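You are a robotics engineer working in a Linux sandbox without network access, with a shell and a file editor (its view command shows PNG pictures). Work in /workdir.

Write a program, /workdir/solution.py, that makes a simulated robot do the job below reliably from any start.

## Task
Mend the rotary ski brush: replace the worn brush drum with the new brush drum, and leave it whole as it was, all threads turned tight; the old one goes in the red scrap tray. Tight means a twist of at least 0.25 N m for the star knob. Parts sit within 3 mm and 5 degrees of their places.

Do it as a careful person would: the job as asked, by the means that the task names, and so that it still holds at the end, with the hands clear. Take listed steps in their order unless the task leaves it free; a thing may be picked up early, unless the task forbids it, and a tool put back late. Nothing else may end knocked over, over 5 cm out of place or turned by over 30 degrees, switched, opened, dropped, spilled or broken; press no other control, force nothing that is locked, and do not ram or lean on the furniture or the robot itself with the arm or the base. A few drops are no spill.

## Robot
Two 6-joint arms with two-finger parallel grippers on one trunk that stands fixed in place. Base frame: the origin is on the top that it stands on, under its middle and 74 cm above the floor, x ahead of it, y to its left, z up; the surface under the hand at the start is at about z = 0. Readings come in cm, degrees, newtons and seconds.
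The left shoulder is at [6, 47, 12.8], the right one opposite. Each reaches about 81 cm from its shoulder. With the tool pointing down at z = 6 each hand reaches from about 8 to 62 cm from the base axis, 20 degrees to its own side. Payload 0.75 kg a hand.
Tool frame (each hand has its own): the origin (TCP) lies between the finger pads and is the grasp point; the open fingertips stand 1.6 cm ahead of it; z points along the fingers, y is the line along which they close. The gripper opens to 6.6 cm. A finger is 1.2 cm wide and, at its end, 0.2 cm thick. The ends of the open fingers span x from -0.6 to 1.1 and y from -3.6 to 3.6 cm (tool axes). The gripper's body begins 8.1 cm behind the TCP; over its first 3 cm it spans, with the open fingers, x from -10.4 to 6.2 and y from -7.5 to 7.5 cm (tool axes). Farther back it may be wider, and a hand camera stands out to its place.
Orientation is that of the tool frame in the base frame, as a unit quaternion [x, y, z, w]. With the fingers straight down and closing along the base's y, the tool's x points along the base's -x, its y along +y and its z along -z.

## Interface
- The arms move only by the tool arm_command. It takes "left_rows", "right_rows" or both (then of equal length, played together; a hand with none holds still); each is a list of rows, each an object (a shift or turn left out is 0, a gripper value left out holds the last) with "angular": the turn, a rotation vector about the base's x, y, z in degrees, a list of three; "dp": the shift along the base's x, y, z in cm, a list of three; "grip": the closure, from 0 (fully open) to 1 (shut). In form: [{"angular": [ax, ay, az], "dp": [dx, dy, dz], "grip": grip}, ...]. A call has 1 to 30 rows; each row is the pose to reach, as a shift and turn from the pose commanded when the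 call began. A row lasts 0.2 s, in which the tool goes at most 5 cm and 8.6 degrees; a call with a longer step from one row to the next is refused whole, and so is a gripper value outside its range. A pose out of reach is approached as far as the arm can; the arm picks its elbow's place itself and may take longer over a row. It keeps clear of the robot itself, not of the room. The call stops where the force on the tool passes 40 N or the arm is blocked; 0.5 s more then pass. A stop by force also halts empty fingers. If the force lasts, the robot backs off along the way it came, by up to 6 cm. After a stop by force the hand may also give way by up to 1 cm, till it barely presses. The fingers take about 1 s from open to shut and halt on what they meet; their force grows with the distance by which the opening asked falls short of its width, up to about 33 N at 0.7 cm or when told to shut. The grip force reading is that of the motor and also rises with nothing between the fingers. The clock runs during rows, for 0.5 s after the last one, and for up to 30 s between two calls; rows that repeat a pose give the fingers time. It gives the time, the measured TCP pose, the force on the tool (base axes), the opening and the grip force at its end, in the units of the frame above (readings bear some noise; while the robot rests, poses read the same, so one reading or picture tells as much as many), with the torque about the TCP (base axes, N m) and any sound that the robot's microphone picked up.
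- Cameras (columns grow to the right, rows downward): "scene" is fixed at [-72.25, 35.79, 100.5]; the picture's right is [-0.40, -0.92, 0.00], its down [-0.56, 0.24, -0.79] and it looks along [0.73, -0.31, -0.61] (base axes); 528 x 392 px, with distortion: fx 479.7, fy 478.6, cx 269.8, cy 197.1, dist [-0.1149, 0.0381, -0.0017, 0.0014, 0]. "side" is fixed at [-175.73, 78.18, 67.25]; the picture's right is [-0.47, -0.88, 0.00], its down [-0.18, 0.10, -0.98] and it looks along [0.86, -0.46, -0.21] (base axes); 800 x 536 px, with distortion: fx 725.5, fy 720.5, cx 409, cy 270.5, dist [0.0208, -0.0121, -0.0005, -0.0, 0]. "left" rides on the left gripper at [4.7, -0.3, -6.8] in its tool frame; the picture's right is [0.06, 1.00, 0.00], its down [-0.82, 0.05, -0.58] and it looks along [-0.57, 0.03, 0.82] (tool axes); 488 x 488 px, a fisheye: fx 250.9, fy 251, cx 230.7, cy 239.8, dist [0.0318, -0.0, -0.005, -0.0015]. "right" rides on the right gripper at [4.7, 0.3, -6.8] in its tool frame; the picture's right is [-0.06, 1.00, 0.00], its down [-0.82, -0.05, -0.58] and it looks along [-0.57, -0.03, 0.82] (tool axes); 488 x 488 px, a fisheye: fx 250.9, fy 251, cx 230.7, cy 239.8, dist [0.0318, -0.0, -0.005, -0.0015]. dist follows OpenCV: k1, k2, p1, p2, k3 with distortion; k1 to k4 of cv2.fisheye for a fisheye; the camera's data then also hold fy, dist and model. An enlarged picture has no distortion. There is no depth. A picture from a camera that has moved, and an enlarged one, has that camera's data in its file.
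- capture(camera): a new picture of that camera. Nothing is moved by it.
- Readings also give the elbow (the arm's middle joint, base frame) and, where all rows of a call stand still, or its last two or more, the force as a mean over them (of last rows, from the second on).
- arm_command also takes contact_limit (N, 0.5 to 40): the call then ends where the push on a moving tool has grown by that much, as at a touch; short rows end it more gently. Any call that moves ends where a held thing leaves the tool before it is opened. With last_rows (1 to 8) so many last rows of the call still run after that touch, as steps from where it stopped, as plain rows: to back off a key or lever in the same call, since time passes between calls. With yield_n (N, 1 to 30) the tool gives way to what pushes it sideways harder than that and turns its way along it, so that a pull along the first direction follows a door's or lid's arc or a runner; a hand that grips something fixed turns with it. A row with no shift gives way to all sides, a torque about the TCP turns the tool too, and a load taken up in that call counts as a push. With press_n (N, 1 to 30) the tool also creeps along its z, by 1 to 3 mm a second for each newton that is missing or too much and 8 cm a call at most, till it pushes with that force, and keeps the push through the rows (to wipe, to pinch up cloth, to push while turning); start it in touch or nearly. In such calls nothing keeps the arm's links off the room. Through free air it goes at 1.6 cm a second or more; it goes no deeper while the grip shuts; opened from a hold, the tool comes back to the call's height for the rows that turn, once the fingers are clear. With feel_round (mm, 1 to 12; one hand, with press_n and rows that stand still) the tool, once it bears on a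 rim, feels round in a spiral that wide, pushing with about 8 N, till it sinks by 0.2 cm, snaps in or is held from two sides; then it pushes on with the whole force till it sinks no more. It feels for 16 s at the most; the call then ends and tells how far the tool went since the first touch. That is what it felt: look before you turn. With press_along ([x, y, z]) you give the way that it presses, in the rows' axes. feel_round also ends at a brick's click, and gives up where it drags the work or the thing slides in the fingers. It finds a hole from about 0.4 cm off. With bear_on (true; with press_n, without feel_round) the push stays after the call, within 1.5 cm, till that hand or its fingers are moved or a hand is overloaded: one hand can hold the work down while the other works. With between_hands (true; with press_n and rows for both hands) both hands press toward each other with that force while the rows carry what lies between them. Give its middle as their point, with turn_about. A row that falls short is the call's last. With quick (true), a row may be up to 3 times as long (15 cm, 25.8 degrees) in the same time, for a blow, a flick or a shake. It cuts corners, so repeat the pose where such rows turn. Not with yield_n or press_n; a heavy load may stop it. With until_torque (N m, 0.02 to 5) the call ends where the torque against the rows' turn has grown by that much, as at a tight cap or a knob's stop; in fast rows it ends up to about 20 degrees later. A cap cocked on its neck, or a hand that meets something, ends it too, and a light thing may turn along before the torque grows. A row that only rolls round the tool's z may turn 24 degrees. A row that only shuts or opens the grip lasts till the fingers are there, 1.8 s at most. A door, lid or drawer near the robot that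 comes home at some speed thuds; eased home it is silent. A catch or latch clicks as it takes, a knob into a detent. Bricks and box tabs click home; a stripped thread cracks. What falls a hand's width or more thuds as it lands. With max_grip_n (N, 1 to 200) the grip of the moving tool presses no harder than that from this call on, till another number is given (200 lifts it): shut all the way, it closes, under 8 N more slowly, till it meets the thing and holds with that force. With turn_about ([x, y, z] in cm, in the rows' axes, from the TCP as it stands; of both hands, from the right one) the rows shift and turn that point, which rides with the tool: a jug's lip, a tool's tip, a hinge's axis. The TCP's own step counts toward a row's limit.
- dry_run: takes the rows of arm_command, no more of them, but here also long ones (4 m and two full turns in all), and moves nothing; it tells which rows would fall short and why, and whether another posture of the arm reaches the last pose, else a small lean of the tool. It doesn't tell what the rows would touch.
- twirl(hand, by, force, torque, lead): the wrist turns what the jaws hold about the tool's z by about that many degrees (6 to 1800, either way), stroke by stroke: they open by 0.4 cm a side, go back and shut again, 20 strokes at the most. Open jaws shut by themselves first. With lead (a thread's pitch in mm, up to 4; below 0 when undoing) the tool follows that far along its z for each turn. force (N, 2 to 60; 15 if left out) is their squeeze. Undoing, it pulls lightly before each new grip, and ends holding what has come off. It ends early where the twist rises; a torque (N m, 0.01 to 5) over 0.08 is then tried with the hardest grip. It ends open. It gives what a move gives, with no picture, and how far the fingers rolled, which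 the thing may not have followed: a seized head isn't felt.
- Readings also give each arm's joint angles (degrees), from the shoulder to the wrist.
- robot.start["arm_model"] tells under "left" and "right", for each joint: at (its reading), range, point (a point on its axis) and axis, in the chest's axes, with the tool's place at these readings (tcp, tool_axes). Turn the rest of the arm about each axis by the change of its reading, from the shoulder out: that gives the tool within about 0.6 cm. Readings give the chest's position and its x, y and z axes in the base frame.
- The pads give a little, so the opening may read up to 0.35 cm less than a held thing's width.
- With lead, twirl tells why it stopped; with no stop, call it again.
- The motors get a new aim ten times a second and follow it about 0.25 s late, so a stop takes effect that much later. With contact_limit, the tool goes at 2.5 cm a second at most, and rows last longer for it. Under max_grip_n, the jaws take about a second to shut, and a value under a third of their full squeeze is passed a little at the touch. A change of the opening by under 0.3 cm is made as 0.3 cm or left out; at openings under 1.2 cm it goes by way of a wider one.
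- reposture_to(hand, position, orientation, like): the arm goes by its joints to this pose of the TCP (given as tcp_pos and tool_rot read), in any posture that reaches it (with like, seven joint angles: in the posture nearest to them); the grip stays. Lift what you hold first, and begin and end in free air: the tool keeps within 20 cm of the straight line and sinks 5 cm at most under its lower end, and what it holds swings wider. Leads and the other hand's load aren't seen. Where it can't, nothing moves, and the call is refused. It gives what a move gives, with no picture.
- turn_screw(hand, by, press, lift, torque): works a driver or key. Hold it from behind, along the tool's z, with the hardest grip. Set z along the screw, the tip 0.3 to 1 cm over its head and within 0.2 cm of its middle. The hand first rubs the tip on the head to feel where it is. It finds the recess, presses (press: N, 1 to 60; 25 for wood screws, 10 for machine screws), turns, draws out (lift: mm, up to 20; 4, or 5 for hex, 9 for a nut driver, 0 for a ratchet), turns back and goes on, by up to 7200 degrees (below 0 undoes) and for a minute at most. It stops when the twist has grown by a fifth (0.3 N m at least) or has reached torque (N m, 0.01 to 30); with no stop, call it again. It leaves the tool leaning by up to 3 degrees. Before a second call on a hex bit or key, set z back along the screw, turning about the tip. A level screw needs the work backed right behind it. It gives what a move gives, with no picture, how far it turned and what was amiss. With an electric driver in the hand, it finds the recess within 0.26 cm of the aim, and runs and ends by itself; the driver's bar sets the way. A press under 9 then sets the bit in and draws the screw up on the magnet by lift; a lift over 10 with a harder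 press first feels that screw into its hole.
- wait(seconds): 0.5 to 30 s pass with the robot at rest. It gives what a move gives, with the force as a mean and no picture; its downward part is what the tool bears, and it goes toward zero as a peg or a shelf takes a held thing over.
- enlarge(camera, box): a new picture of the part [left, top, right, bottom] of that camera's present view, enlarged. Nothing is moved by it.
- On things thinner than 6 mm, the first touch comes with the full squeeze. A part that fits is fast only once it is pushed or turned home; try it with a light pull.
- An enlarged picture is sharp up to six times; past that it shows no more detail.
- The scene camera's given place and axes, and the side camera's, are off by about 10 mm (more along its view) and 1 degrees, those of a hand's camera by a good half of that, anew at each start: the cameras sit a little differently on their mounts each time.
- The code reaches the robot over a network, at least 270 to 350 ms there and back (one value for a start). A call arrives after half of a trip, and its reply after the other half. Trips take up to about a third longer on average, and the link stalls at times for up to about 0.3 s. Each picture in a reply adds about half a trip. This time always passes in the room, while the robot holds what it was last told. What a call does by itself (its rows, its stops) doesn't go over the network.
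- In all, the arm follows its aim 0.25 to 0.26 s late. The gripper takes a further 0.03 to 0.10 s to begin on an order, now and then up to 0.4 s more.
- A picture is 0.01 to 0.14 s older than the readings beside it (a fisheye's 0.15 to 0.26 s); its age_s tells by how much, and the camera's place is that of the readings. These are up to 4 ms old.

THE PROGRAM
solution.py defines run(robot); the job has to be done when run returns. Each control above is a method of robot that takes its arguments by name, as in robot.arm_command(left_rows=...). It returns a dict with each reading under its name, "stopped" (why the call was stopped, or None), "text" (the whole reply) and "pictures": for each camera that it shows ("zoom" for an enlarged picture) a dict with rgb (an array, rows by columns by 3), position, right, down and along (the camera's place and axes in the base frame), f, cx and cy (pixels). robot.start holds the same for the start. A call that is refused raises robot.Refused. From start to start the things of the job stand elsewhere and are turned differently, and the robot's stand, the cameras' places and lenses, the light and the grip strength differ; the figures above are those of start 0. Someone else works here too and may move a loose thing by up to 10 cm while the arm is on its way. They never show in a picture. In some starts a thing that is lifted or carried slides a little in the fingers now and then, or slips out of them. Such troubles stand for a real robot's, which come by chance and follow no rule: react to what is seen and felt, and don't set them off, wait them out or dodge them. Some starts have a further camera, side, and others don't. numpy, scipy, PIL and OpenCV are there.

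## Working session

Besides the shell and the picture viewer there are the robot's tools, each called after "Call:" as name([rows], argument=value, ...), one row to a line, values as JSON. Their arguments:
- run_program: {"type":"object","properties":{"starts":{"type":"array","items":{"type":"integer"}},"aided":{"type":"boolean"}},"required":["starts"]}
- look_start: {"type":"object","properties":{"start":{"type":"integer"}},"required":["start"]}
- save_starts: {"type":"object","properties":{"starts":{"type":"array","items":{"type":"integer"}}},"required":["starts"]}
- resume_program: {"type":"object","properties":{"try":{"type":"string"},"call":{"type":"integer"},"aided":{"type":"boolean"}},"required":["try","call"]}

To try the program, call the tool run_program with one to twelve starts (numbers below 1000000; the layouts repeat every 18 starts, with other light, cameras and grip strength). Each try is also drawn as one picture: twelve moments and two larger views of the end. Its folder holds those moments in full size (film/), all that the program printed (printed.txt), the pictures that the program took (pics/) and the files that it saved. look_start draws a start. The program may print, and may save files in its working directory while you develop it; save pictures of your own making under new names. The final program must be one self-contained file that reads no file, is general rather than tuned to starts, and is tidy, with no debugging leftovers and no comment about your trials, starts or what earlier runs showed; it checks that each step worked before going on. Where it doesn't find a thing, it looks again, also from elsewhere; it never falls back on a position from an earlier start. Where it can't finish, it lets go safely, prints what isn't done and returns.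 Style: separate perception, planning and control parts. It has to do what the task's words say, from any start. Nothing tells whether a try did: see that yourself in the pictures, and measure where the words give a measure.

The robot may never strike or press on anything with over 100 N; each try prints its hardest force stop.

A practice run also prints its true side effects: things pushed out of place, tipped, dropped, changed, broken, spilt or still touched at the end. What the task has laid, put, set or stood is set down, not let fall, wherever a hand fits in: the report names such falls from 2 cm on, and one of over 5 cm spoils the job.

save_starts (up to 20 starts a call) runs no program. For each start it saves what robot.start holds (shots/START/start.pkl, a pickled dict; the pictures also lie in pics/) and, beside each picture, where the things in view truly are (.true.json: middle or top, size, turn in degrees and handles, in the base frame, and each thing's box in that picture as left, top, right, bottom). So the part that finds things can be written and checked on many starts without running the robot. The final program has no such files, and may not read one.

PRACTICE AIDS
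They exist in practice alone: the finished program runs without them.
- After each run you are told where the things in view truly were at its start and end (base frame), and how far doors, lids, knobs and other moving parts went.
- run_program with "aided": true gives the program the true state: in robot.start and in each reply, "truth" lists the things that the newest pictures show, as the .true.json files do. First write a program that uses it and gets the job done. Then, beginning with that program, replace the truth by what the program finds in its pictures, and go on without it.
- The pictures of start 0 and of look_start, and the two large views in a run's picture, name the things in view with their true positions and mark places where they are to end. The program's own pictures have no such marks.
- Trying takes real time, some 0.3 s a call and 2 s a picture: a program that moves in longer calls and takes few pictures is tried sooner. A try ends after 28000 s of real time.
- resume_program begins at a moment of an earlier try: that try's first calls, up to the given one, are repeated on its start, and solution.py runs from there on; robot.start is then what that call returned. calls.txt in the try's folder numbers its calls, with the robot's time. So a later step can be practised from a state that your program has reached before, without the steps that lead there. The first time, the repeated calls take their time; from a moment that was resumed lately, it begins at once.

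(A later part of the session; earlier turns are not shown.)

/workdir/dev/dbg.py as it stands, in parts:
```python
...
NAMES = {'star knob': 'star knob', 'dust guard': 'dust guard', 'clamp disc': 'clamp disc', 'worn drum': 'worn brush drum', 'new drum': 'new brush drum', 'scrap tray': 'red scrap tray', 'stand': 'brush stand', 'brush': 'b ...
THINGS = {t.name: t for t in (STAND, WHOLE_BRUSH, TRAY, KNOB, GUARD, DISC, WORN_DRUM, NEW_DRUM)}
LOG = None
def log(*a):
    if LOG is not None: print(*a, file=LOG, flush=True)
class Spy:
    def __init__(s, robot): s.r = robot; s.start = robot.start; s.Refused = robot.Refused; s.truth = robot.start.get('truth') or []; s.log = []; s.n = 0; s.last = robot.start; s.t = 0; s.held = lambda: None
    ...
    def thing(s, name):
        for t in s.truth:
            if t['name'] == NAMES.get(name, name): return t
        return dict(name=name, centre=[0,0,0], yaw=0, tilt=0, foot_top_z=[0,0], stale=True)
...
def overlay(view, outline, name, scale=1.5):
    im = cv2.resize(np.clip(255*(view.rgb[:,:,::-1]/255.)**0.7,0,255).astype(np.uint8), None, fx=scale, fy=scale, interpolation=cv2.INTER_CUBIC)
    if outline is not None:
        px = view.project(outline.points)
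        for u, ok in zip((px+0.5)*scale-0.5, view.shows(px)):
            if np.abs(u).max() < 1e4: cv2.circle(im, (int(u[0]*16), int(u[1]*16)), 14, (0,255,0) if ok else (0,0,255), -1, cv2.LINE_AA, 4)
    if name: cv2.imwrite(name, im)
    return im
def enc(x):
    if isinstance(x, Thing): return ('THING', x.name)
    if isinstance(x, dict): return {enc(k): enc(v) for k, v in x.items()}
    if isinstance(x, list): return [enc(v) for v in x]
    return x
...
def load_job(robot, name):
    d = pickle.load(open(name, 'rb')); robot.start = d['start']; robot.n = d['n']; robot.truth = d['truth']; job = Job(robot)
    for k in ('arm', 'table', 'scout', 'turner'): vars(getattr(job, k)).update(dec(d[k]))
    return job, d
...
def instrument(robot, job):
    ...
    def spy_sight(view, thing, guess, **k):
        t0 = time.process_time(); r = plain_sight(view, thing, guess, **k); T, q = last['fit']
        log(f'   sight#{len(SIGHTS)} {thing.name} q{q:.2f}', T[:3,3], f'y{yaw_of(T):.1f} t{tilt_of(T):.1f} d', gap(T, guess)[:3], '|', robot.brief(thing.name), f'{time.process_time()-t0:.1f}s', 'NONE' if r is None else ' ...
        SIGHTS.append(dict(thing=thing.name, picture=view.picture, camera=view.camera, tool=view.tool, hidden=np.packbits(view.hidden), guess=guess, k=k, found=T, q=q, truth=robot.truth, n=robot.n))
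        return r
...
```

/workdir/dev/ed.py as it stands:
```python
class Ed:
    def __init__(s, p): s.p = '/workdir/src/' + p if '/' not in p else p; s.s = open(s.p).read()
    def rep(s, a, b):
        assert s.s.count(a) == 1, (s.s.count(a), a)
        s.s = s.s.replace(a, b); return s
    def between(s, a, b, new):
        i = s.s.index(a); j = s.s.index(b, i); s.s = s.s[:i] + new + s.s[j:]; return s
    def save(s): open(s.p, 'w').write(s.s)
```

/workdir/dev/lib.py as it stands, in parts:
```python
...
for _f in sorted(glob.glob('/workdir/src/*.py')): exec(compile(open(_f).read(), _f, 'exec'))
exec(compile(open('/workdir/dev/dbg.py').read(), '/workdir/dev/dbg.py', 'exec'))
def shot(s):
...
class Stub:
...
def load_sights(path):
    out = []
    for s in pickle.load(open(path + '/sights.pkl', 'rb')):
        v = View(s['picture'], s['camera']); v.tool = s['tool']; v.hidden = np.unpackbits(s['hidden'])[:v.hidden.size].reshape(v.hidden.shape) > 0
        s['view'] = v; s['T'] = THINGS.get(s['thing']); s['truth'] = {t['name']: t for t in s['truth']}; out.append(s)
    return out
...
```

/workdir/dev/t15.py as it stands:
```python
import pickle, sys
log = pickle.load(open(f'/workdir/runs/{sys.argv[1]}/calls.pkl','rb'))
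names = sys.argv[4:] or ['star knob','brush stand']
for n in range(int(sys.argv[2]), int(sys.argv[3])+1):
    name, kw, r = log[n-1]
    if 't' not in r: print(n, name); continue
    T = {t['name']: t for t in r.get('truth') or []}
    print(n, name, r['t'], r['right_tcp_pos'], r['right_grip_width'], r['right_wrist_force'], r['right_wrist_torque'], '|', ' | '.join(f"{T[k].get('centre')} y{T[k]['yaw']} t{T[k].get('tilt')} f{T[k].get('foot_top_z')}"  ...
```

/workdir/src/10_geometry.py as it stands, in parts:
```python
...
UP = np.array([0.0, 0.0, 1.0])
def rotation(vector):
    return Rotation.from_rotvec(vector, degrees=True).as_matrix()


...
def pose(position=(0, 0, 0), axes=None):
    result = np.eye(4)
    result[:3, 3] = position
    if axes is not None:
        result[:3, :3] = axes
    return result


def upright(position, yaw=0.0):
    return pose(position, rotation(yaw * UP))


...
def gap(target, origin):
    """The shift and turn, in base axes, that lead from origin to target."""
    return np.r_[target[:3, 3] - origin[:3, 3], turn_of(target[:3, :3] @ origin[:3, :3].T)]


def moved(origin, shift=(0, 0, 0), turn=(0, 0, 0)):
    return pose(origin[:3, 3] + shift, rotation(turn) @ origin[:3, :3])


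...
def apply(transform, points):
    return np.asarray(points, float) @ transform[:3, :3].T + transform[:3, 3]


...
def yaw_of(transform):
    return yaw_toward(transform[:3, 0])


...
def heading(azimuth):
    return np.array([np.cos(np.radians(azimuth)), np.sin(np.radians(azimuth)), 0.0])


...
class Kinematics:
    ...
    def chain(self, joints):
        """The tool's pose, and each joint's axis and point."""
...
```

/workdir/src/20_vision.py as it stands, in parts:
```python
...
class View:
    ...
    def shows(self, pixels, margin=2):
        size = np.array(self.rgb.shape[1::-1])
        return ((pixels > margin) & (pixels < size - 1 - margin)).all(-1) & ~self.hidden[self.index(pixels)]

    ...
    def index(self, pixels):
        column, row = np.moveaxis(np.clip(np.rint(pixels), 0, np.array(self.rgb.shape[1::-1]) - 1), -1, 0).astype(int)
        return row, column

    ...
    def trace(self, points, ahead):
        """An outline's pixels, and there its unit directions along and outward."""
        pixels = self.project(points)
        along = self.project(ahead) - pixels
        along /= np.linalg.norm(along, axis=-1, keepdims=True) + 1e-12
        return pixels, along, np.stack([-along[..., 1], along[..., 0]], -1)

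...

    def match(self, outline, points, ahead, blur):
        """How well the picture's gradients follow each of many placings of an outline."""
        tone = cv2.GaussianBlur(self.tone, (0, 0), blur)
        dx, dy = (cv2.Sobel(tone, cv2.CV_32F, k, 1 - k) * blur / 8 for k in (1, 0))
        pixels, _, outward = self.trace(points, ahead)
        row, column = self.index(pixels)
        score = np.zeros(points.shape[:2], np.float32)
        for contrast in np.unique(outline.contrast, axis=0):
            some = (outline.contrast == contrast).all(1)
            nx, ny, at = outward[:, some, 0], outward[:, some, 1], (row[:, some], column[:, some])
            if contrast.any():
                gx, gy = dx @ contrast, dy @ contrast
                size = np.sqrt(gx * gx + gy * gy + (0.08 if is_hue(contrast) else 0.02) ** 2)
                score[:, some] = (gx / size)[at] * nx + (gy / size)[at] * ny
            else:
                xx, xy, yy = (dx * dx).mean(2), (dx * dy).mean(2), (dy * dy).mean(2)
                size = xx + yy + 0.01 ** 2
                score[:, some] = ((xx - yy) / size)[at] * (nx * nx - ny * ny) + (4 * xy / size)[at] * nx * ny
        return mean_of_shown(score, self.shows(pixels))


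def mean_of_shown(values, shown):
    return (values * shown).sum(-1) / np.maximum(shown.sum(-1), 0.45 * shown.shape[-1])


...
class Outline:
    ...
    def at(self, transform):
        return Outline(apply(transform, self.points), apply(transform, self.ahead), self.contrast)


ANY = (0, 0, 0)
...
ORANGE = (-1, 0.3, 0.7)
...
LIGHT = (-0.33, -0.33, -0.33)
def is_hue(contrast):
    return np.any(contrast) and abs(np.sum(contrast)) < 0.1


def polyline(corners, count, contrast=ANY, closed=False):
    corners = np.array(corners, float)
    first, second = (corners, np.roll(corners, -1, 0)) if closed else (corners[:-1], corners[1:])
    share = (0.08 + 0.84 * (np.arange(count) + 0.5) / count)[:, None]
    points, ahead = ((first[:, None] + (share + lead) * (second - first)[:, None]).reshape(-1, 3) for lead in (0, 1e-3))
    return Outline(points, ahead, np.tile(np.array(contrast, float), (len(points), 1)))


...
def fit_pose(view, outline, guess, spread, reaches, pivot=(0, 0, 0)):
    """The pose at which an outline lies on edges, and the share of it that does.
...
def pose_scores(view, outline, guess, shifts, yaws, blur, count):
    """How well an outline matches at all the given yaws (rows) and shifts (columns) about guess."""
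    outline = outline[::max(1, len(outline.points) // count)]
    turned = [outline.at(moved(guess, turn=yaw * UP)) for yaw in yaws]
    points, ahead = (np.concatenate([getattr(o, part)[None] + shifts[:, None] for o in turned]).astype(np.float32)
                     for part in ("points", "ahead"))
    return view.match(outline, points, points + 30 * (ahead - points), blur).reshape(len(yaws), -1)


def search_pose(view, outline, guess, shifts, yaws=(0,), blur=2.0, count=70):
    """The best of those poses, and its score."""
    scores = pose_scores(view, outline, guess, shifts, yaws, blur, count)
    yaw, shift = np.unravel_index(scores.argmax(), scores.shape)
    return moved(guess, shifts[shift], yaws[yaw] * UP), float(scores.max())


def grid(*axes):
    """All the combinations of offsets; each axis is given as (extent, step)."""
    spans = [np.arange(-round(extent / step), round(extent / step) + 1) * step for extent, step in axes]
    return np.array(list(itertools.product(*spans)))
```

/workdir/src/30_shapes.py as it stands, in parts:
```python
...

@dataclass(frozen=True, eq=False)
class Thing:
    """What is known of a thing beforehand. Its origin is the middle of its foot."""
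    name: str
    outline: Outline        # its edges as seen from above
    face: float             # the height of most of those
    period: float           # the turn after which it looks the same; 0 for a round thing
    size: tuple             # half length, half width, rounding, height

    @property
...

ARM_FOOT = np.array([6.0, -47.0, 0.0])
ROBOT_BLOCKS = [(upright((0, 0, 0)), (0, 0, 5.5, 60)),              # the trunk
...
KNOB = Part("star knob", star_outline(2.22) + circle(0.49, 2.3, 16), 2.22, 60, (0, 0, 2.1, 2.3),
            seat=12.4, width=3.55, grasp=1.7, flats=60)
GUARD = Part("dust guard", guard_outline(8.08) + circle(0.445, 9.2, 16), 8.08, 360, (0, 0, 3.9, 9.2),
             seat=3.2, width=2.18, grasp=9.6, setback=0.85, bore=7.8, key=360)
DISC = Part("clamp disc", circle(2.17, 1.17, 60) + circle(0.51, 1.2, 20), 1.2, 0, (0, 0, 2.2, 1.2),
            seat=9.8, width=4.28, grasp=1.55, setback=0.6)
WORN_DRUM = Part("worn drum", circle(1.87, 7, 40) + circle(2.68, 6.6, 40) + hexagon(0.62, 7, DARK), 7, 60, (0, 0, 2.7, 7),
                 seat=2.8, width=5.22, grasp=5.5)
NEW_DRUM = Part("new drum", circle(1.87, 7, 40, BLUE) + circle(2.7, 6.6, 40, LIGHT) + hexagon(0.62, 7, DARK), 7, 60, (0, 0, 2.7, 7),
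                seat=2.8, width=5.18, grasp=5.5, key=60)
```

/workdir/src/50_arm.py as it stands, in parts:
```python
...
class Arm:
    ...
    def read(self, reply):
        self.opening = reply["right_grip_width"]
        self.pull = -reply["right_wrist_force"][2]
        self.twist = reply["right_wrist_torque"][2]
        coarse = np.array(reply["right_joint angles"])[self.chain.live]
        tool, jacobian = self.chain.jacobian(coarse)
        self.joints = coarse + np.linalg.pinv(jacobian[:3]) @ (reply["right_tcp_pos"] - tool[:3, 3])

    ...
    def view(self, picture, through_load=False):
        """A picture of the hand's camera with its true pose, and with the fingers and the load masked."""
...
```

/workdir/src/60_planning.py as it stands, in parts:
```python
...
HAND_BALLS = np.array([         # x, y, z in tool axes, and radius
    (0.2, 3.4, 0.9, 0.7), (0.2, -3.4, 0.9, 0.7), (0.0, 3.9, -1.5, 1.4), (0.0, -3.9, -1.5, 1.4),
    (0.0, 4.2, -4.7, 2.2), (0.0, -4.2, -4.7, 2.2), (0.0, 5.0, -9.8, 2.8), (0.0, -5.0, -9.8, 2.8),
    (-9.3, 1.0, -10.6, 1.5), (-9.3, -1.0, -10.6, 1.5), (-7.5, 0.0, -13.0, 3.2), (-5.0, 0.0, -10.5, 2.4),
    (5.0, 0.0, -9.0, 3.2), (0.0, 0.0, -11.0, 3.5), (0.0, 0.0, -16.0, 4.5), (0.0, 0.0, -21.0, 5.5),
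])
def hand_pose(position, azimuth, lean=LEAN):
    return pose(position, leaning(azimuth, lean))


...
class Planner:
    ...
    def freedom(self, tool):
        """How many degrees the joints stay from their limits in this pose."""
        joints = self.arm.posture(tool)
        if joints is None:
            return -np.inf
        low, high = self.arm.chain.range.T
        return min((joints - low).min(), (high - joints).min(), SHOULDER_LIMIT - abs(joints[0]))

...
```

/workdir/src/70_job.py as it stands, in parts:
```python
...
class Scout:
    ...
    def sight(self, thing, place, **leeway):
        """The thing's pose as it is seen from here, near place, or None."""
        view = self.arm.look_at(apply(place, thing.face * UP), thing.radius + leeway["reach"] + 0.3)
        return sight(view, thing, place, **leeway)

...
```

```bash
cd /workdir; grep -B6 -A3 "slipped out" runs/032_start95/log.txt runs/032_start105/log.txt runs/032_start106/log.txt | grep -v ">>" | cut -d/ -f3- | cut -c8-235; for r in runs/027* runs/030* runs/032*; do echo -n "$(basename $r): "; grep -A1 "measure_hold" $r/log.txt | grep sight | sed -E 's/.*sight#[0-9]+ (\w+) (\w+) q.* t([0-9.]+) d \[ *([-0-9.]+) +([-0-9.]+) +([-0-9.]+) *\].*/\2 \6 t\3;/' | tr '\n' ' '; echo; done
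```

```text
-    [321 596.9] lower  False p[ 39.55 -58.41   9.56] az-106 err[ 0.07  0.01 -0.07] w4.38 F[1.0, -0.3, 3.7] Tz0.0 
-    [322 598.5] grip 0  p[ 39.57 -58.37   9.58] az-106 err[ 0.09  0.06 -0.05] w2.14 F[1.3, -1.1, 4.6] Tz0.01 
-    [323 599.6] follow   1  p[ 39.46 -58.38  10.63] az-106 err[-0.02  0.05 -0.5 ] w2.14 F[-1.2, 0.3, -4.7] Tz0.04 | dust guard [41.1, -57.3, 5.7] y-126.0 t0 f1.1 
- [323 599.6] put_on 
- [324 599.6] check_stand 
:!!!! MISHAP 327 605.4 the dust guard slipped out of the fingers p[ 36.43 -39.19  18.12] az-73 err[ 13.06 -12.15  -6.48] w0.0 F[0.1, -0.4, -0.8] Tz-0.02
-[327 605.4] recover 
-    [328 607.1] follow  3 1  p[ 36.53 -39.22  19.45] az-73 err[ 0.1  -0.03  0.45] w3.0 F[-0.5, -0.4, -3.9] Tz0.03 
-    [329 608.7] grip 7  p[ 36.56 -39.15  19.6 ] az-73 err[0.13 0.04 0.6 ] w6.6 F[-0.4, 0.0, -2.5] Tz0.01 

-    [280 543.6] lower  False p[ 45.43 -28.32   0.73] az-55 err[0.01 0.1  0.05] w6.59 F[-3.9, -1.1, 1.9] Tz0.0 
-    [281 545.6] grip 0  p[ 45.44 -28.34   0.72] az-55 err[0.02 0.08 0.04] w4.2 F[-8.3, -0.6, 1.7] Tz-0.07 
-    [282 546.6] follow   1  p[ 45.4  -28.33   1.87] az-55 err[-0.02  0.09 -0.3 ] w4.2 F[3.8, -0.2, -3.7] Tz0.0 | clamp disc [45.4, -27.3, 1.7] y-104.0 t0 f1.1 
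- [282 546.6] put_on 
- [283 546.6] check_stand 
:!!!! MISHAP 286 552.4 the clamp disc slipped out of the fingers p[ 29.17 -18.97  15.16] az-30 err[ 6.9  -0.6  -4.84] w0.0 F[0.0, 0.5, 0.9] Tz0.03
-[286 552.4] recover 
-    [287 554.3] follow  3 1  p[ 29.1  -18.92  19.6 ] az-30 err[-0.07  0.05  0.6 ] w3.0 F[0.7, -0.3, -4.1] Tz0.03 
-    [288 555.8] grip 7  p[ 29.04 -18.91  19.75] az-30 err[-0.14  0.06  0.75] w6.59 F[-0.1, 0.4, -4.1] Tz0.01 

-    [183 421.9] lower  False p[  7.79 -12.71  11.3 ] az-0 err[ 0.03 -0.   -0.05] w6.6 F[0.1, 1.0, 2.9] Tz0.01 
-    [184 423.9] grip 0  p[  7.75 -12.72  11.2 ] az-0 err[-0.01 -0.01 -0.15] w4.17 F[2.3, 0.5, 4.2] Tz0.05 
-    [185 424.9] follow   1  p[  7.75 -12.7   12.58] az-0 err[-0.02  0.   -0.27] w4.17 F[-0.3, -0.3, -4.7] Tz0.04 | clamp disc [7.1, -12.6, 11.8] y-42.0 t0 f11.2 
-    [186 426.2] follow   1  p[  7.7  -12.76  16.77] az0 err[-0.06 -0.06 -0.1 ] w4.29 F[-0.3, 0.2, -3.7] Tz-0.07 | clamp disc [7.1, -12.7, 15.2] y-44.0 t3 f14.5 
- [187 426.2] set_down 
:!!!! MISHAP 189 432.1 the clamp disc slipped out of the fingers p[  7.75 -12.72  17.47] az0 err[-37.53  15.8   13.07] w0.0 F[-1.5, -1.0, -0.5] Tz-0.06
-[189 432.1] recover 
-    [190 433.8] follow  3 1  p[  7.76 -12.57  19.5 ] az0 err[0.   0.15 0.5 ] w3.0 F[0.6, 0.1, -2.3] Tz0.07 
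-    [191 435.3] grip 7  p[  7.74 -12.54  19.69] az0 err[-0.02  0.18  0.69] w6.6 F[-0.4, 1.6, -1.9] Tz0.0 

-    [345 642.2] lower  False p[ 36.86 -46.58  10.1 ] az-88 err[-0.18  0.14  0.11] w4.35 F[1.4, -0.2, 3.8] Tz0.03 
-    [346 643.7] grip 0  p[ 36.89 -46.59  10.06] az-88 err[-0.15  0.13  0.07] w2.22 F[-1.2, 0.7, 3.9] Tz-0.05 
-    [347 644.8] follow   1  p[ 36.95 -46.7   11.36] az-88 err[-0.1   0.02 -0.12] w2.22 F[0.6, -0.1, -5.3] Tz0.02 | dust guard [37.9, -46.6, 5.9] y-118.0 t0 f1.3 
- [347 644.8] put_on 
- [348 644.8] check_stand 
:!!!! MISHAP 351 650.1 the dust guard slipped out of the fingers p[ 36.58 -36.95  16.61] az-68 err[ 14.29 -18.83  -7.99] w0.0 F[3.9, 1.0, 1.6] Tz0.04
-[351 650.1] recover 
-    [352 651.8] follow  3 1  p[ 36.86 -37.01  18.84] az-68 err[ 0.28 -0.05 -0.16] w3.0 F[0.2, 0.6, -4.2] Tz0.04 
-    [353 653.3] grip 7  p[ 36.87 -37.    19.04] az-68 err[ 0.29 -0.04  0.04] w6.6 F[-1.3, -0.4, -2.6] Tz0.0 
027_start36: knob -0.09 t8.7; guard -0.04 t1.4; disc -0.23 t1.0; drum -0.13 t0.6; drum -0.04 t0.3; disc -0.01 t1.3; 
027_start39: knob 0.17 t4.7; guard 0.07 t0.2; disc 0.01 t2.7; drum 0.08 t0.5; drum 0.03 t1.2; disc 0.05 t1.7; 
027_start41: knob -0.01 t2.3; guard 0.13 t0.8; disc -0.05 t2.0; drum 0.15 t1.0; drum 0.1 t0.9; drum 0.12 t0.9; drum -1.29 t4.8; disc 0.03 t0.7; 
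030_start54: knob -0.23 t0.1; guard -0.05 t0.9; disc -0.35 t0.3; drum -0.1 t0.5; drum 0.01 t0.3; drum 0.05 t0.1; drum 0.01 t0.5; drum -0.01 t0.4; 
030_start56: knob 0.66 t0.2; knob 0.58 t0.1; knob -0.07 t0.3; guard -0.05 t0.4; disc -0.26 t0.1; drum -0.59 t1.9; drum -0.35 t3.6; disc -0.32 t0.3; guard -0.02 t0.7; knob 0.08 t0.3; 
030_start57: 
030_start58: 
030_start61: knob -0.07 t0.1; guard -0.03 t0.3; disc -0.09 t0.1; drum -0.06 t0.4; drum -0. t0.6; disc 0.02 t0.4; guard -0.02 t1.4; knob -0.01 t0.5; 
030_start64: knob -0.07 t0.5; guard -0.06 t0.8; disc -0.34 t0.1; drum -0.26 t1.5; drum -0.04 t0.1; disc 0.14 t0.1; guard -0.04 t0.3; knob -0.24 t0.4; 
032_start101: knob -0.04 t0.1; guard 0.06 t0.7; disc -0.19 t0.2; drum 0.04 t0.2; drum 0.03 t0.2; disc 0.03 t0.2; guard -0.03 t0.9; knob 0.05 t0.1; 
032_start102: knob -0.06 t0.2; guard -0.03 t0.5; disc -0.09 t0.3; drum -0.04 t0.3; drum 0.05 t0.3; disc 0. t0.1; guard -0.02 t0.9; knob 0.03 t0.4; 
032_start103: knob -0.24 t0.6; guard 0.02 t0.6; disc -0.27 t0.4; drum 0.01 t0.5; drum 0.09 t0.4; disc -0.09 t0.3; guard 0. t0.2; knob 0.03 t0.2; 
032_start104: knob -0.08 t0.4; guard -0.07 t0.6; disc -0.14 t0.4; drum -0.09 t0.7; drum 0.05 t0.9; disc -0.18 t0.1; guard -0.04 t0.4; knob 0.07 t0.1; 
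032_start105: knob -0.38 t0.6; guard -0.11 t1.3; disc -0.23 t0.3; drum -0.14 t0.7; drum 0.01 t0.6; disc 0.11 t0.3; guard 0.07 t1.0; knob 0.15 t0.1; 
032_start106: knob -0.19 t0.3; guard 0.09 t0.4; disc -0.21 t0.3; drum 0.03 t0.3; drum -0.04 t0.6; disc -0.31 t0.1; 
032_start91: 
032_start94: 
032_start95: knob -0.09 t0.3; guard 0.03 t1.2; disc -0.24 t0.4; drum -0.34 t4.3; drum -0.02 t0.7; disc 0.28 t0.1; 
032_start96: knob -0. t0.1; guard 0.02 t0.8; disc -0.2 t0.3; drum -0.03 t0.5; drum -0.01 t0.4; disc 0.05 t0.3; guard -0.07 t1.5; knob 0.01 t0.2; 
032_start98: knob -0.18 t0.4; 
032_start99: knob 0.1 t0.4; guard 0.04 t1.2; disc -0.02 t0.3; drum 0.04 t0.5; drum 0.02 t0.8; disc -0.02 t0.3; guard -0.06 t0.7; knob 0.03 t0.1; 
```

```bash
cd /workdir; python3 dev/t15.py 032_start95 326 327 "dust guard" | cut -c1-200; python3 dev/t15.py 032_start95 420 439 "dust guard" | grep "y-" | tail -1;  python3 dev/t15.py 032_start106 440 465 "dust guard" | grep "y-" | tail -1; python3 dev/t15.py 032_start105 285 300 "clamp disc" | grep " y" | tail -1; python3 - <<'E'
import pickle
log = pickle.load(open('/workdir/runs/032_start106/calls.pkl','rb'))
for n in (350,351,360,-1):
    print([t for t in log[n][2].get('truth') or [] if t['name']=='dust guard'])
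E
ls runs/032_start95 runs/032_start95/film; ls runs/032_start95/pics | tail -60 | head -30 | tr '\n' ' '
```

```text
326 arm_command 603.5 [37.08, -38.22, 18.93] 0.0 [-1.1, 0.7, -1.6] [0.04, -0.14, -0.06] | [42.3, -47.0, 2.6] y-121.0 t90 f[-1.1, 6.3]
327 wait 605.4 [37.08, -38.22, 18.93] 0.0 [0.1, -0.4, -0.8] [0.04, -0.12, -0.02] | [42.3, -47.0, 2.6] y-121.0 t90 f[-1.1, 6.3]
439 arm_command 797.4 [38.33, -38.99, 32.91] 6.6 [7.2, -0.3, 2.6] [-0.04, -0.01, -0.11] | [42.3, -47.0, 2.6] y-121.0 t90 f[-1.1, 6.3]
465 arm_command 854.5 [38.24, -40.07, 31.75] 6.6 [0.1, -2.2, -4.1] [0.03, -0.11, 0.05] | [45.8, -41.7, 2.6] y-55.0 t90 f[-1.1, 6.3]
300 arm_command 571.3 [7.02, -12.45, 19.88] 6.59 [3.5, 7.1, 0.0] [-0.04, 0.12, -0.04] | [35.1, -19.8, 0.6] y-84.0 t0 f[0.0, 1.2]
[{'name': 'dust guard', 'centre': [45.8, -41.7, 2.6], 'size': [7.8, 5.4, 9.2], 'yaw': -55.0, 'tilt': 90, 'foot_top_z': [-1.1, 6.3]}]
[{'name': 'dust guard', 'centre': [45.8, -41.7, 2.6], 'size': [7.8, 5.4, 9.2], 'yaw': -55.0, 'tilt': 90, 'foot_top_z': [-1.1, 6.3]}]
[{'name': 'dust guard', 'centre': [45.8, -41.7, 2.6], 'size': [7.8, 5.4, 9.2], 'yaw': -55.0, 'tilt': 90, 'foot_top_z': [-1.1, 6.3]}]
[{'name': 'dust guard', 'centre': [45.8, -41.7, 2.6], 'size': [7.8, 5.4, 9.2], 'yaw': -55.0, 'tilt': 90, 'foot_top_z': [-1.1, 6.3]}]
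runs/032_start95:
calls.pkl
calls.txt
film
film.png
log.txt
pics
printed.txt
sights.pkl
solution.py
state1.pkl
state2.pkl
state3.pkl
state4.pkl
state5.pkl
state6.pkl
state7.pkl

runs/032_start95/film:
00_0s.png
01_37s.png
02_65s.png
03_102s.png
04_146s.png
05_185s.png
06_267s.png
07_334s.png
08_459s.png
09_630s.png
10_704s.png
11_798s.png
395_right.json 395_right.png 398_zoom.json 398_zoom.png 401_zoom.json 401_zoom.png 406_zoom.json 406_zoom.png 409_zoom.json 409_zoom.png 413_right.json 413_right.png 416_zoom.json 416_zoom.png 419_zoom.json 419_zoom.png 422_zoom.json 422_zoom.png 424_right.json 424_right.png 427_zoom.json 427_zoom.png 430_zoom.json 430_zoom.png 436_zoom.json 436_zoom.png 439_zoom.json 439_zoom.png 442_right.json 442_right.png 
```

```bash
cd /workdir; cat dev/mont.py; ls runs/032_start95/pics | sed -n '95,125p' | grep png | tr '\n' ' '; python3 dev/mont.py tmp/m.png 3 488 $(ls runs/032_start95/pics/3[3-6]*_right.png | head -3) $(ls runs/032_start106/pics/3[5-9]*_right.png | head -3)
```

```text
import sys, cv2, numpy as np
out = sys.argv[1]; cols = int(sys.argv[2]); h = int(sys.argv[3])
ims = []
for f in sys.argv[4:]:
    im = cv2.imread(f); s = h/im.shape[0]
    im = cv2.resize(im, None, fx=s, fy=s, interpolation=cv2.INTER_AREA if s < 1 else cv2.INTER_CUBIC)
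    cv2.putText(im, f.split('/')[-1][:-4], (4, 16), cv2.FONT_HERSHEY_SIMPLEX, 0.5, (0,255,255), 1)
    ims.append(im)
rows = []
for i in range(0, len(ims), cols): rows.append(np.hstack([im[:h] if im.shape[0]>=h else np.pad(im,((0,h-im.shape[0]),(0,0),(0,0))) for im in ims[i:i+cols]]))
W = max(r.shape[1] for r in rows)
cv2.imwrite(out, np.vstack([np.pad(r, ((0,0),(0,W-r.shape[1]),(0,0))) for r in rows]))
321_zoom.png 332_zoom.png 334_zoom.png 350_zoom.png 351_zoom.png 354_zoom.png 357_right.png 360_zoom.png 363_zoom.png 379_zoom.png 380_zoom.png 383_right.png 386_zoom.png 389_zoom.png 393_zoom.png ls: cannot access 'runs/032_start106/pics/3[5-9]*_right.png': No such file or directory
```

View /workdir/tmp/m.png

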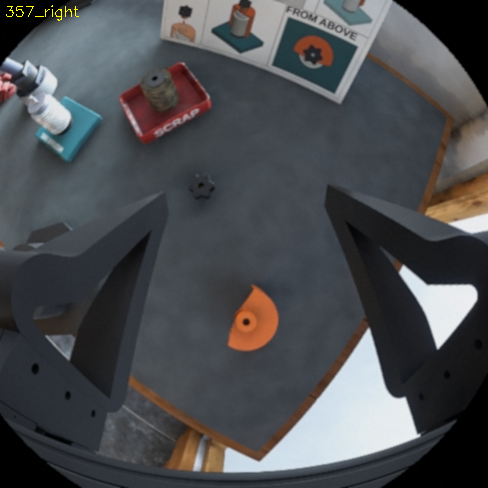

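```bash
cd /workdir; python3 dev/mont.py tmp/m.png 3 488 $(ls runs/032_start95/pics/*_right.png | tail -9 | head -3) $(ls runs/032_start106/pics/*_right.png | tail -7 | head -3)
```

```text
(no output)
```

View /workdir/tmp/m.png

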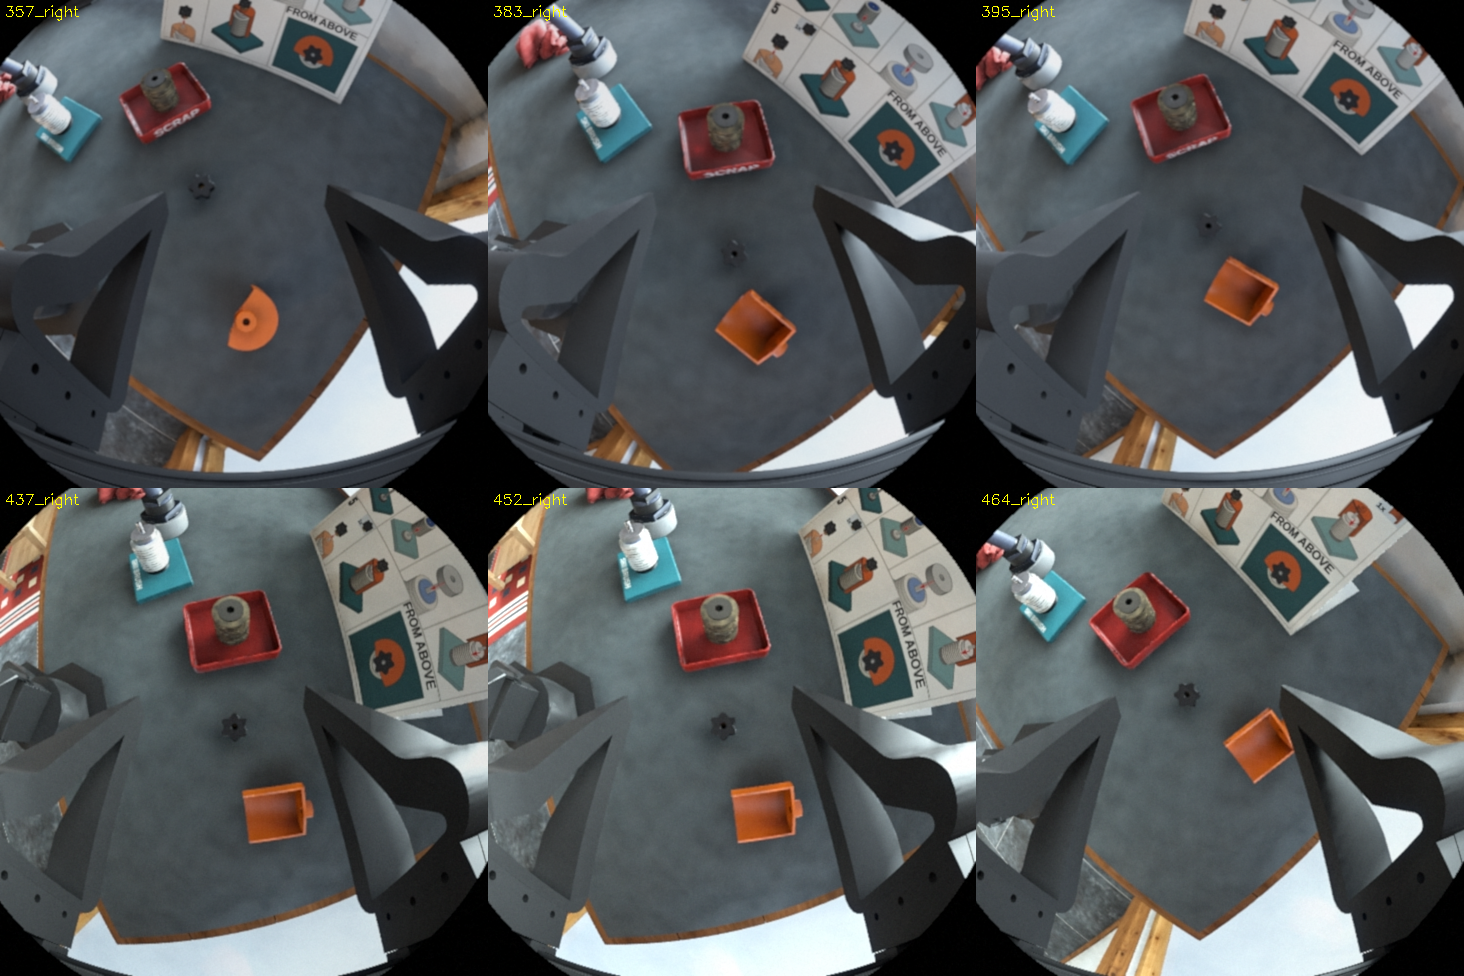

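```bash
cd /workdir; python3 - <<'E'
exec(open('/workdir/dev/ed.py').read())
e = Ed('20_vision.py')
e.between("    def match(self", "def mean_of_shown", '''    def gradient(self, blur):
        tone = cv2.GaussianBlur(self.tone, (0, 0), blur)
        return [cv2.Sobel(tone, cv2.CV_32F, k, 1 - k) * blur / 8 for k in (1, 0)]

    def matcher(self, outline, blur):
        """A function that tells how well the picture's gradients follow each of many placings of an outline."""
        dx, dy = self.gradient(blur)
        groups = []
        for contrast in np.unique(outline.contrast, axis=0):
            if contrast.any():
                gx, gy = dx @ contrast, dy @ contrast
                field = np.dstack([gx, gy]) / np.sqrt(gx * gx + gy * gy + (0.08 if is_hue(contrast) else 0.02) ** 2)[..., None]
            else:
                xx, xy, yy = (dx * dx).mean(2), (dx * dy).mean(2), (dy * dy).mean(2)
                field = np.dstack([xx - yy, 2 * xy]) / (xx + yy + 0.01 ** 2)[..., None]
            groups.append(((outline.contrast == contrast).all(1), 1 if contrast.any() else 2, field @ (1, -1j)))

        def match(points, ahead):
            pixels, _, outward = self.trace(points, ahead)
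            score = np.zeros(points.shape[:2])
            for some, power, field in groups:
                score[:, some] = (field[self.index(pixels[:, some])] * (outward[:, some] @ (1, 1j)) ** power).real
            return mean_of_shown(score, self.shows(pixels))

        return match


''')
e.between("    turned = [outline.at(moved(guess", "def search_pose", '''    match, scores = view.matcher(outline, blur), []
    for yaw in yaws:
        turned = outline.at(moved(guess, turn=yaw * UP))
        for some in np.array_split(shifts[:, None], 1 + len(shifts) // 1000):
            scores.append(match(turned.points + some, turned.ahead + some))
    return np.concatenate(scores).reshape(len(yaws), -1)


''')
e.save()
E
cat > dev/t18.py <<'E'
exec(open('/workdir/dev/lib.py').read())
import resource
S = load_sights('runs/032_start96'); t0 = time.process_time(); worst = 0
for s in S:
    r = sight(s['view'], s['T'], s['guess'], **s['k'])
    if r is not None: worst = max(worst, np.abs(gap(r, s['found'])[:2]).max())
    else: print('none', s['thing'], s['q'])
print(worst, time.process_time()-t0, resource.getrusage(0).ru_maxrss/1e3)
r = Stub(); r.n=0; job, d = load_job(r, 'runs/032_start95/state7.pkl'); print(job.arm.chain.range.T)
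E
python3 dev/t18.py
```

```text
none clamp disc 0.07111217379570008
0.006732238718271333 32.430410612 409.808
[[-175. -104.    2. -175. -105. -175.]
 [ 175.   70.  178.  175.  126.  175.]]
```

```bash
cd /workdir; cat > dev/t19.py <<'E'
exec(open('/workdir/dev/lib.py').read())
r = Stub(); r.n=0; job, d = load_job(r, 'runs/032_start95/state7.pkl'); pl, arm = job.planner, job.arm
def low(tool): return (apply(tool, HAND_BALLS[:, :3])[:,2] - HAND_BALLS[:,3])[2:].min()
for z, leans in ((3.5, (20, 30, 45, -20, -30, -45)), (9, (-70, -60, -45, 45, 60, 70))):
  for R in (22, 35, 52):
    print('z', z, 'R', R, 'sides', list(range(-180, 180, 30)))
    for lean in leans:
        p = arm.shoulder*(1,1,0) + R*heading(20) + z*UP
        print(f'  lean {lean:4d} low {low(hand_pose(p, 0, lean)):.1f}', ' '.join(f'{max(pl.freedom(hand_pose(p, 20+s, lean)), -99):4.0f}' for s in range(-180, 180, 30)))
E
python3 dev/t19.py
```

```text
z 3.5 R 22 sides [-180, -150, -120, -90, -60, -30, 0, 30, 60, 90, 120, 150]
  lean   20 low 3.5   -8   23   29   35   41   45   47   45   41   35   28   23
  lean   30 low 3.4   -8   18   27   36   45   51   50   47   38   31   26   18
  lean   45 low 2.9    0   11   25   39   47   40   38   40   33   23   16   11
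  lean  -20 low 3.5   -1   10   29   35   29   23   21   23   29   35   36   17
  lean  -30 low 3.4   -1    7   22   32   27   18   14   18   27   36   29   14
  lean  -45 low 3.1   -1    4   15   23   17   12    4   11   25   30   22   11
z 3.5 R 35 sides [-180, -150, -120, -90, -60, -30, 0, 30, 60, 90, 120, 150]
  lean   20 low 3.5   -8   46   54   58   53   50   48   50   47   45   45   48
  lean   30 low 3.4   -8   42   51   55   48   41   38   41   44   40   40   42
  lean   45 low 2.9   -1   34   48   49   38   26   22   26   38   34   32   34
  lean  -20 low 3.5   -1   13   35   45   45   48   46   48   54   58   42   20
  lean  -30 low 3.4   -1   11   30   40   40   42   38   42   51   54   37   18
  lean  -45 low 3.1   -1   10   25   34   32   34   28   34   48   43   32   17
z 3.5 R 52 sides [-180, -150, -120, -90, -60, -30, 0, 30, 60, 90, 120, 150]
  lean   20 low 3.5   -1   35   37   30   22   14   11   14   22   30   37   42
  lean   30 low 3.4   -8   44   37   27   15  -99  -99  -99   15   28   38   44
  lean   45 low 2.9    3   45   36   23   -3  -99  -99  -99   -1   23   36   46
  lean  -20 low 3.5   -1   15   22   30   37   41   43   41   37   30   22   15
  lean  -30 low 3.4  -99  -99   15   28   37   44   47   44   38   28   16  -99
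  lean  -45 low 3.1  -99  -99   -1   23   36   45   49   46   36   23   -0  -99
z 9 R 22 sides [-180, -150, -120, -90, -60, -30, 0, 30, 60, 90, 120, 150]
  lean  -70 low 4.2   -1    4   12   16    4   -2  -99    8   24   24   20   11
  lean  -60 low 6.0   -1    4   15   18    8    5    2   11   27   29   22   12
  lean  -45 low 8.6   -1    6   19   23   17   17   12   17   29   38   26   13
  lean   45 low 8.4   -7   17   29   42   37   31   28   31   33   23   16   17
  lean   60 low 4.7    1   11   27   39   28   20   17   20   28   18    8    5
  lean   70 low 2.4  -99    8   27   34   22   14   10   14   22   15    4   -3
z 9 R 35 sides [-180, -150, -120, -90, -60, -30, 0, 30, 60, 90, 120, 150]
  lean  -70 low 4.2   -9   -2   14   28   24   19   18   26   35   33   14   -2
  lean  -60 low 6.0   -1    6   20   30   26   31   23   31   44   39   21    6
  lean  -45 low 8.6   -1   12   29   34   32   38   32   37   51   48   31   19
  lean   45 low 8.4   -6   37   51   48   31   19   14   19   31   34   32   37
  lean   60 low 4.7   -1   31   48   39   20    6   -0    6   20   30   26   30
  lean   70 low 2.4   -1   28   47   32   14   -2   -9   -2   14   28   24   27
z 9 R 52 sides [-180, -150, -120, -90, -60, -30, 0, 30, 60, 90, 120, 150]
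  lean  -70 low 4.2  -99  -99  -99   18   35   33   52   40   36   18  -99  -99
  lean  -60 low 6.0  -99  -99  -99   22   37   43   55   51   39   22  -99  -99
  lean  -45 low 8.6  -99  -99  -99   27   41   46   56   52   42   27  -99  -99
  lean   45 low 8.4   -8   52   41   27  -99  -99  -99  -99  -99   27   41   46
  lean   60 low 4.7   -1   50   39   22  -99  -99  -99  -99  -99   22   37   43
  lean   70 low 2.4   -1   48   36   18  -99  -99  -99  -99  -99   18   35   41
```

```bash
cd /workdir; python3 - <<'E'
exec(open('/workdir/dev/ed.py').read())
e = Ed('30_shapes.py')
e.rep('''@dataclass(frozen=True, eq=False)
class Thing:''', '''def flanks(first, last, half_width, height, count, contrast):
    """The two sides of a round body that lies along x."""
    side = polyline([(first, -half_width, height), (last, -half_width, height)], count, contrast)
    return side + side.at(upright((first + last, 0, 0), 180))


def arch(x, radius, height, bulge, contrast):
    """Its end: a half circle that bulges up (1) or down (-1)."""
    spokes = [heading(angle) * radius for angle in np.linspace(-75, 75, 1 + int(4 * radius))]
    return polyline([(x, np.sign(x) * aside, height + bulge * up) for up, aside, _ in spokes], 1, contrast)


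@dataclass(frozen=True, eq=False)
class Thing:''')
e.rep('''ARM_FOOT = ''', '''@dataclass(frozen=True, eq=False)
class Fallen(Thing):
    """A part that lies on its side. The origin is under its middle, and x points to its upper end."""
    part: Part
    lie: np.ndarray         # the part's own pose in these axes
    pinch: tuple            # where the fingertips take hold of it


ARM_FOOT = ''')
e.s = e.s.rstrip('\n') + '''
PARTS = (KNOB, GUARD, DISC, WORN_DRUM, NEW_DRUM)


def lying_drum(drum, contrast):
    outline = flanks(-3, 3, 2.68, 2.7, 16, contrast) + arch(3.1, 2.68, 2.7, 1, contrast) + arch(-3.1, 2.68, 2.7, 1, contrast)
    return Fallen(f"fallen {drum.name}", outline, 3, 180, (3.5, 2.7, 0, 5.4), drum,
                  pose((-3.5, 0, 2.7), rotation([0, 90, 0])), pinch=(0.8, 0, 1.4))


GUARD_ON_ITS_BACK = Fallen(
    "fallen dust guard",
    flanks(-4.6, 3.48, 3.87, 4.4, 16, ORANGE) + arch(-4.6, 3.65, 3.9, -1, ORANGE)
    + polyline([(3.48, -3.84, 4.58), (3.48, -1.5, 5.03)], 6, ORANGE) + polyline([(3.48, 1.5, 5.03), (3.48, 3.84, 4.58)], 6, ORANGE)
    + flanks(3.8, 4.6, 1.19, 3.9, 3, ORANGE) + arch(4.6, 1.19, 3.9, 1, ORANGE),
    4, 360, (4.6, 3.9, 0, 5.3), GUARD, pose((-4.6, 0, 3.9), rotation([0, 90, 0]) @ rotation(-90 * UP)), pinch=(3.7, 0, 3.45))
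GUARD_ON_ITS_FACE = Fallen(
    "fallen dust guard",
    flanks(-4.6, 3.4, 3.9, 1.3, 16, ORANGE) + arch(-4.75, 3.9, 0.7, 1, ORANGE) + arch(3.2, 3.9, 1.45, 1, ORANGE)
    + flanks(4.0, 4.5, 1.19, 1.5, 2, ORANGE) + arch(4.5, 1.19, 1.55, 1, ORANGE),
    3, 360, (4.6, 3.9, 0, 5.3), GUARD, pose((-4.6, 0, 0.68), rotation([0, 85, 0]) @ rotation(90 * UP)), pinch=(3.7, 0, 1.0))
FALLEN = (GUARD_ON_ITS_BACK, GUARD_ON_ITS_FACE, lying_drum(WORN_DRUM, ANY), lying_drum(NEW_DRUM, LIGHT))


def forms_of(thing):
    """All the ways in which a thing may be found."""
    whole = thing.part if isinstance(thing, Fallen) else thing
    return [whole] + [fallen for fallen in FALLEN if fallen.part is whole]


'''
e.save()
e = Ed('dev/dbg.py')
e.rep("LOG = None\n", "LOG = None\nfor _k, _f in enumerate(FALLEN): NAMES[_f.name] = NAMES[_f.part.name]; THINGS[f'F{_k}'] = _f\ndef key_of(x): return [k for k, v in THINGS.items() if v is x][0]\n")
e.rep("return ('THING', x.name)", "return ('THING', key_of(x))").rep("dict(thing=thing.name,", "dict(thing=key_of(thing),").rep("{thing.name} q{q:.2f}", "{key_of(thing)} q{q:.2f}")
e.save()
E
cat > dev/t20.py <<'E'
exec(open('/workdir/dev/lib.py').read())
ims = []
for run, idx in (('032_start95', (49,50,54,61)), ('032_start106', (54,56,59,62))):
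    S = load_sights('runs/'+run)
    for k in idx:
        s = S[k]; v = s['view']; t = s['truth']['dust guard']; out = []
        for F in FALLEN[:2]:
            g = upright(np.r_[t['centre'][:2], 0], t['yaw'] + 90)
            shifts = grid((2.5, .2), (2.5, .2), (0.4, 0.4))
            rough, sc = search_pose(v, F.outline, g, shifts, (-6, 0, 6, 174, 180, 186), 4, 45)
            f, q = fit_pose(v, F.outline, rough, np.array([1,1,.5,0,0,12])+.005, (12,8,4), F.face*UP); out.append((q, f, F))
        print(run, k, t['centre'], t['yaw'], [(round(q,2), f[:3,3], round(yaw_of(f))) for q, f, F in out])
        ims.append(cv2.resize(overlay(v, out[0][2].outline.at(out[0][1]), None, 1), (400,400)))
cv2.imwrite('tmp/m.png', np.vstack([np.hstack(ims[:4]), np.hstack(ims[4:])]))
E
python3 dev/t20.py
```

```text
032_start95 49 [42.3, -47.0, 2.6] -121.0 [(0.0, array([ 39.9, -49.4,  -0.4]), -37), (0.0, array([ 39.9, -49.4,  -0.4]), -37)]
032_start95 50 [42.3, -47.0, 2.6] -121.0 [(0.84, array([ 41.99, -48.22,   0.11]), -32), (0.62, array([ 42.22, -48.31,   1.49]), -33)]
032_start95 54 [42.3, -47.0, 2.6] -121.0 [(0.0, array([ 39.9, -49.4,  -0.4]), -37), (0.0, array([ 39.9, -49.4,  -0.4]), -37)]
032_start95 61 [42.3, -47.0, 2.6] -121.0 [(0.0, array([ 39.9, -49.4,  -0.4]), -37), (0.0, array([ 39.9, -49.4,  -0.4]), -37)]
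032_start106 54 [45.8, -41.7, 2.6] -55.0 [(0.0, array([ 43.4, -44.1,  -0.4]), 29), (0.0, array([ 43.4, -44.1,  -0.4]), 29)]
032_start106 56 [45.8, -41.7, 2.6] -55.0 [(0.0, array([ 43.4, -44.1,  -0.4]), 29), (0.0, array([ 43.4, -44.1,  -0.4]), 29)]
032_start106 59 [45.8, -41.7, 2.6] -55.0 [(0.0, array([ 43.4, -44.1,  -0.4]), 29), (0.0, array([ 43.4, -44.1,  -0.4]), 29)]
032_start106 62 [45.8, -41.7, 2.6] -55.0 [(0.0, array([ 43.4, -44.1,  -0.4]), 29), (0.0, array([ 43.4, -44.1,  -0.4]), 29)]
```

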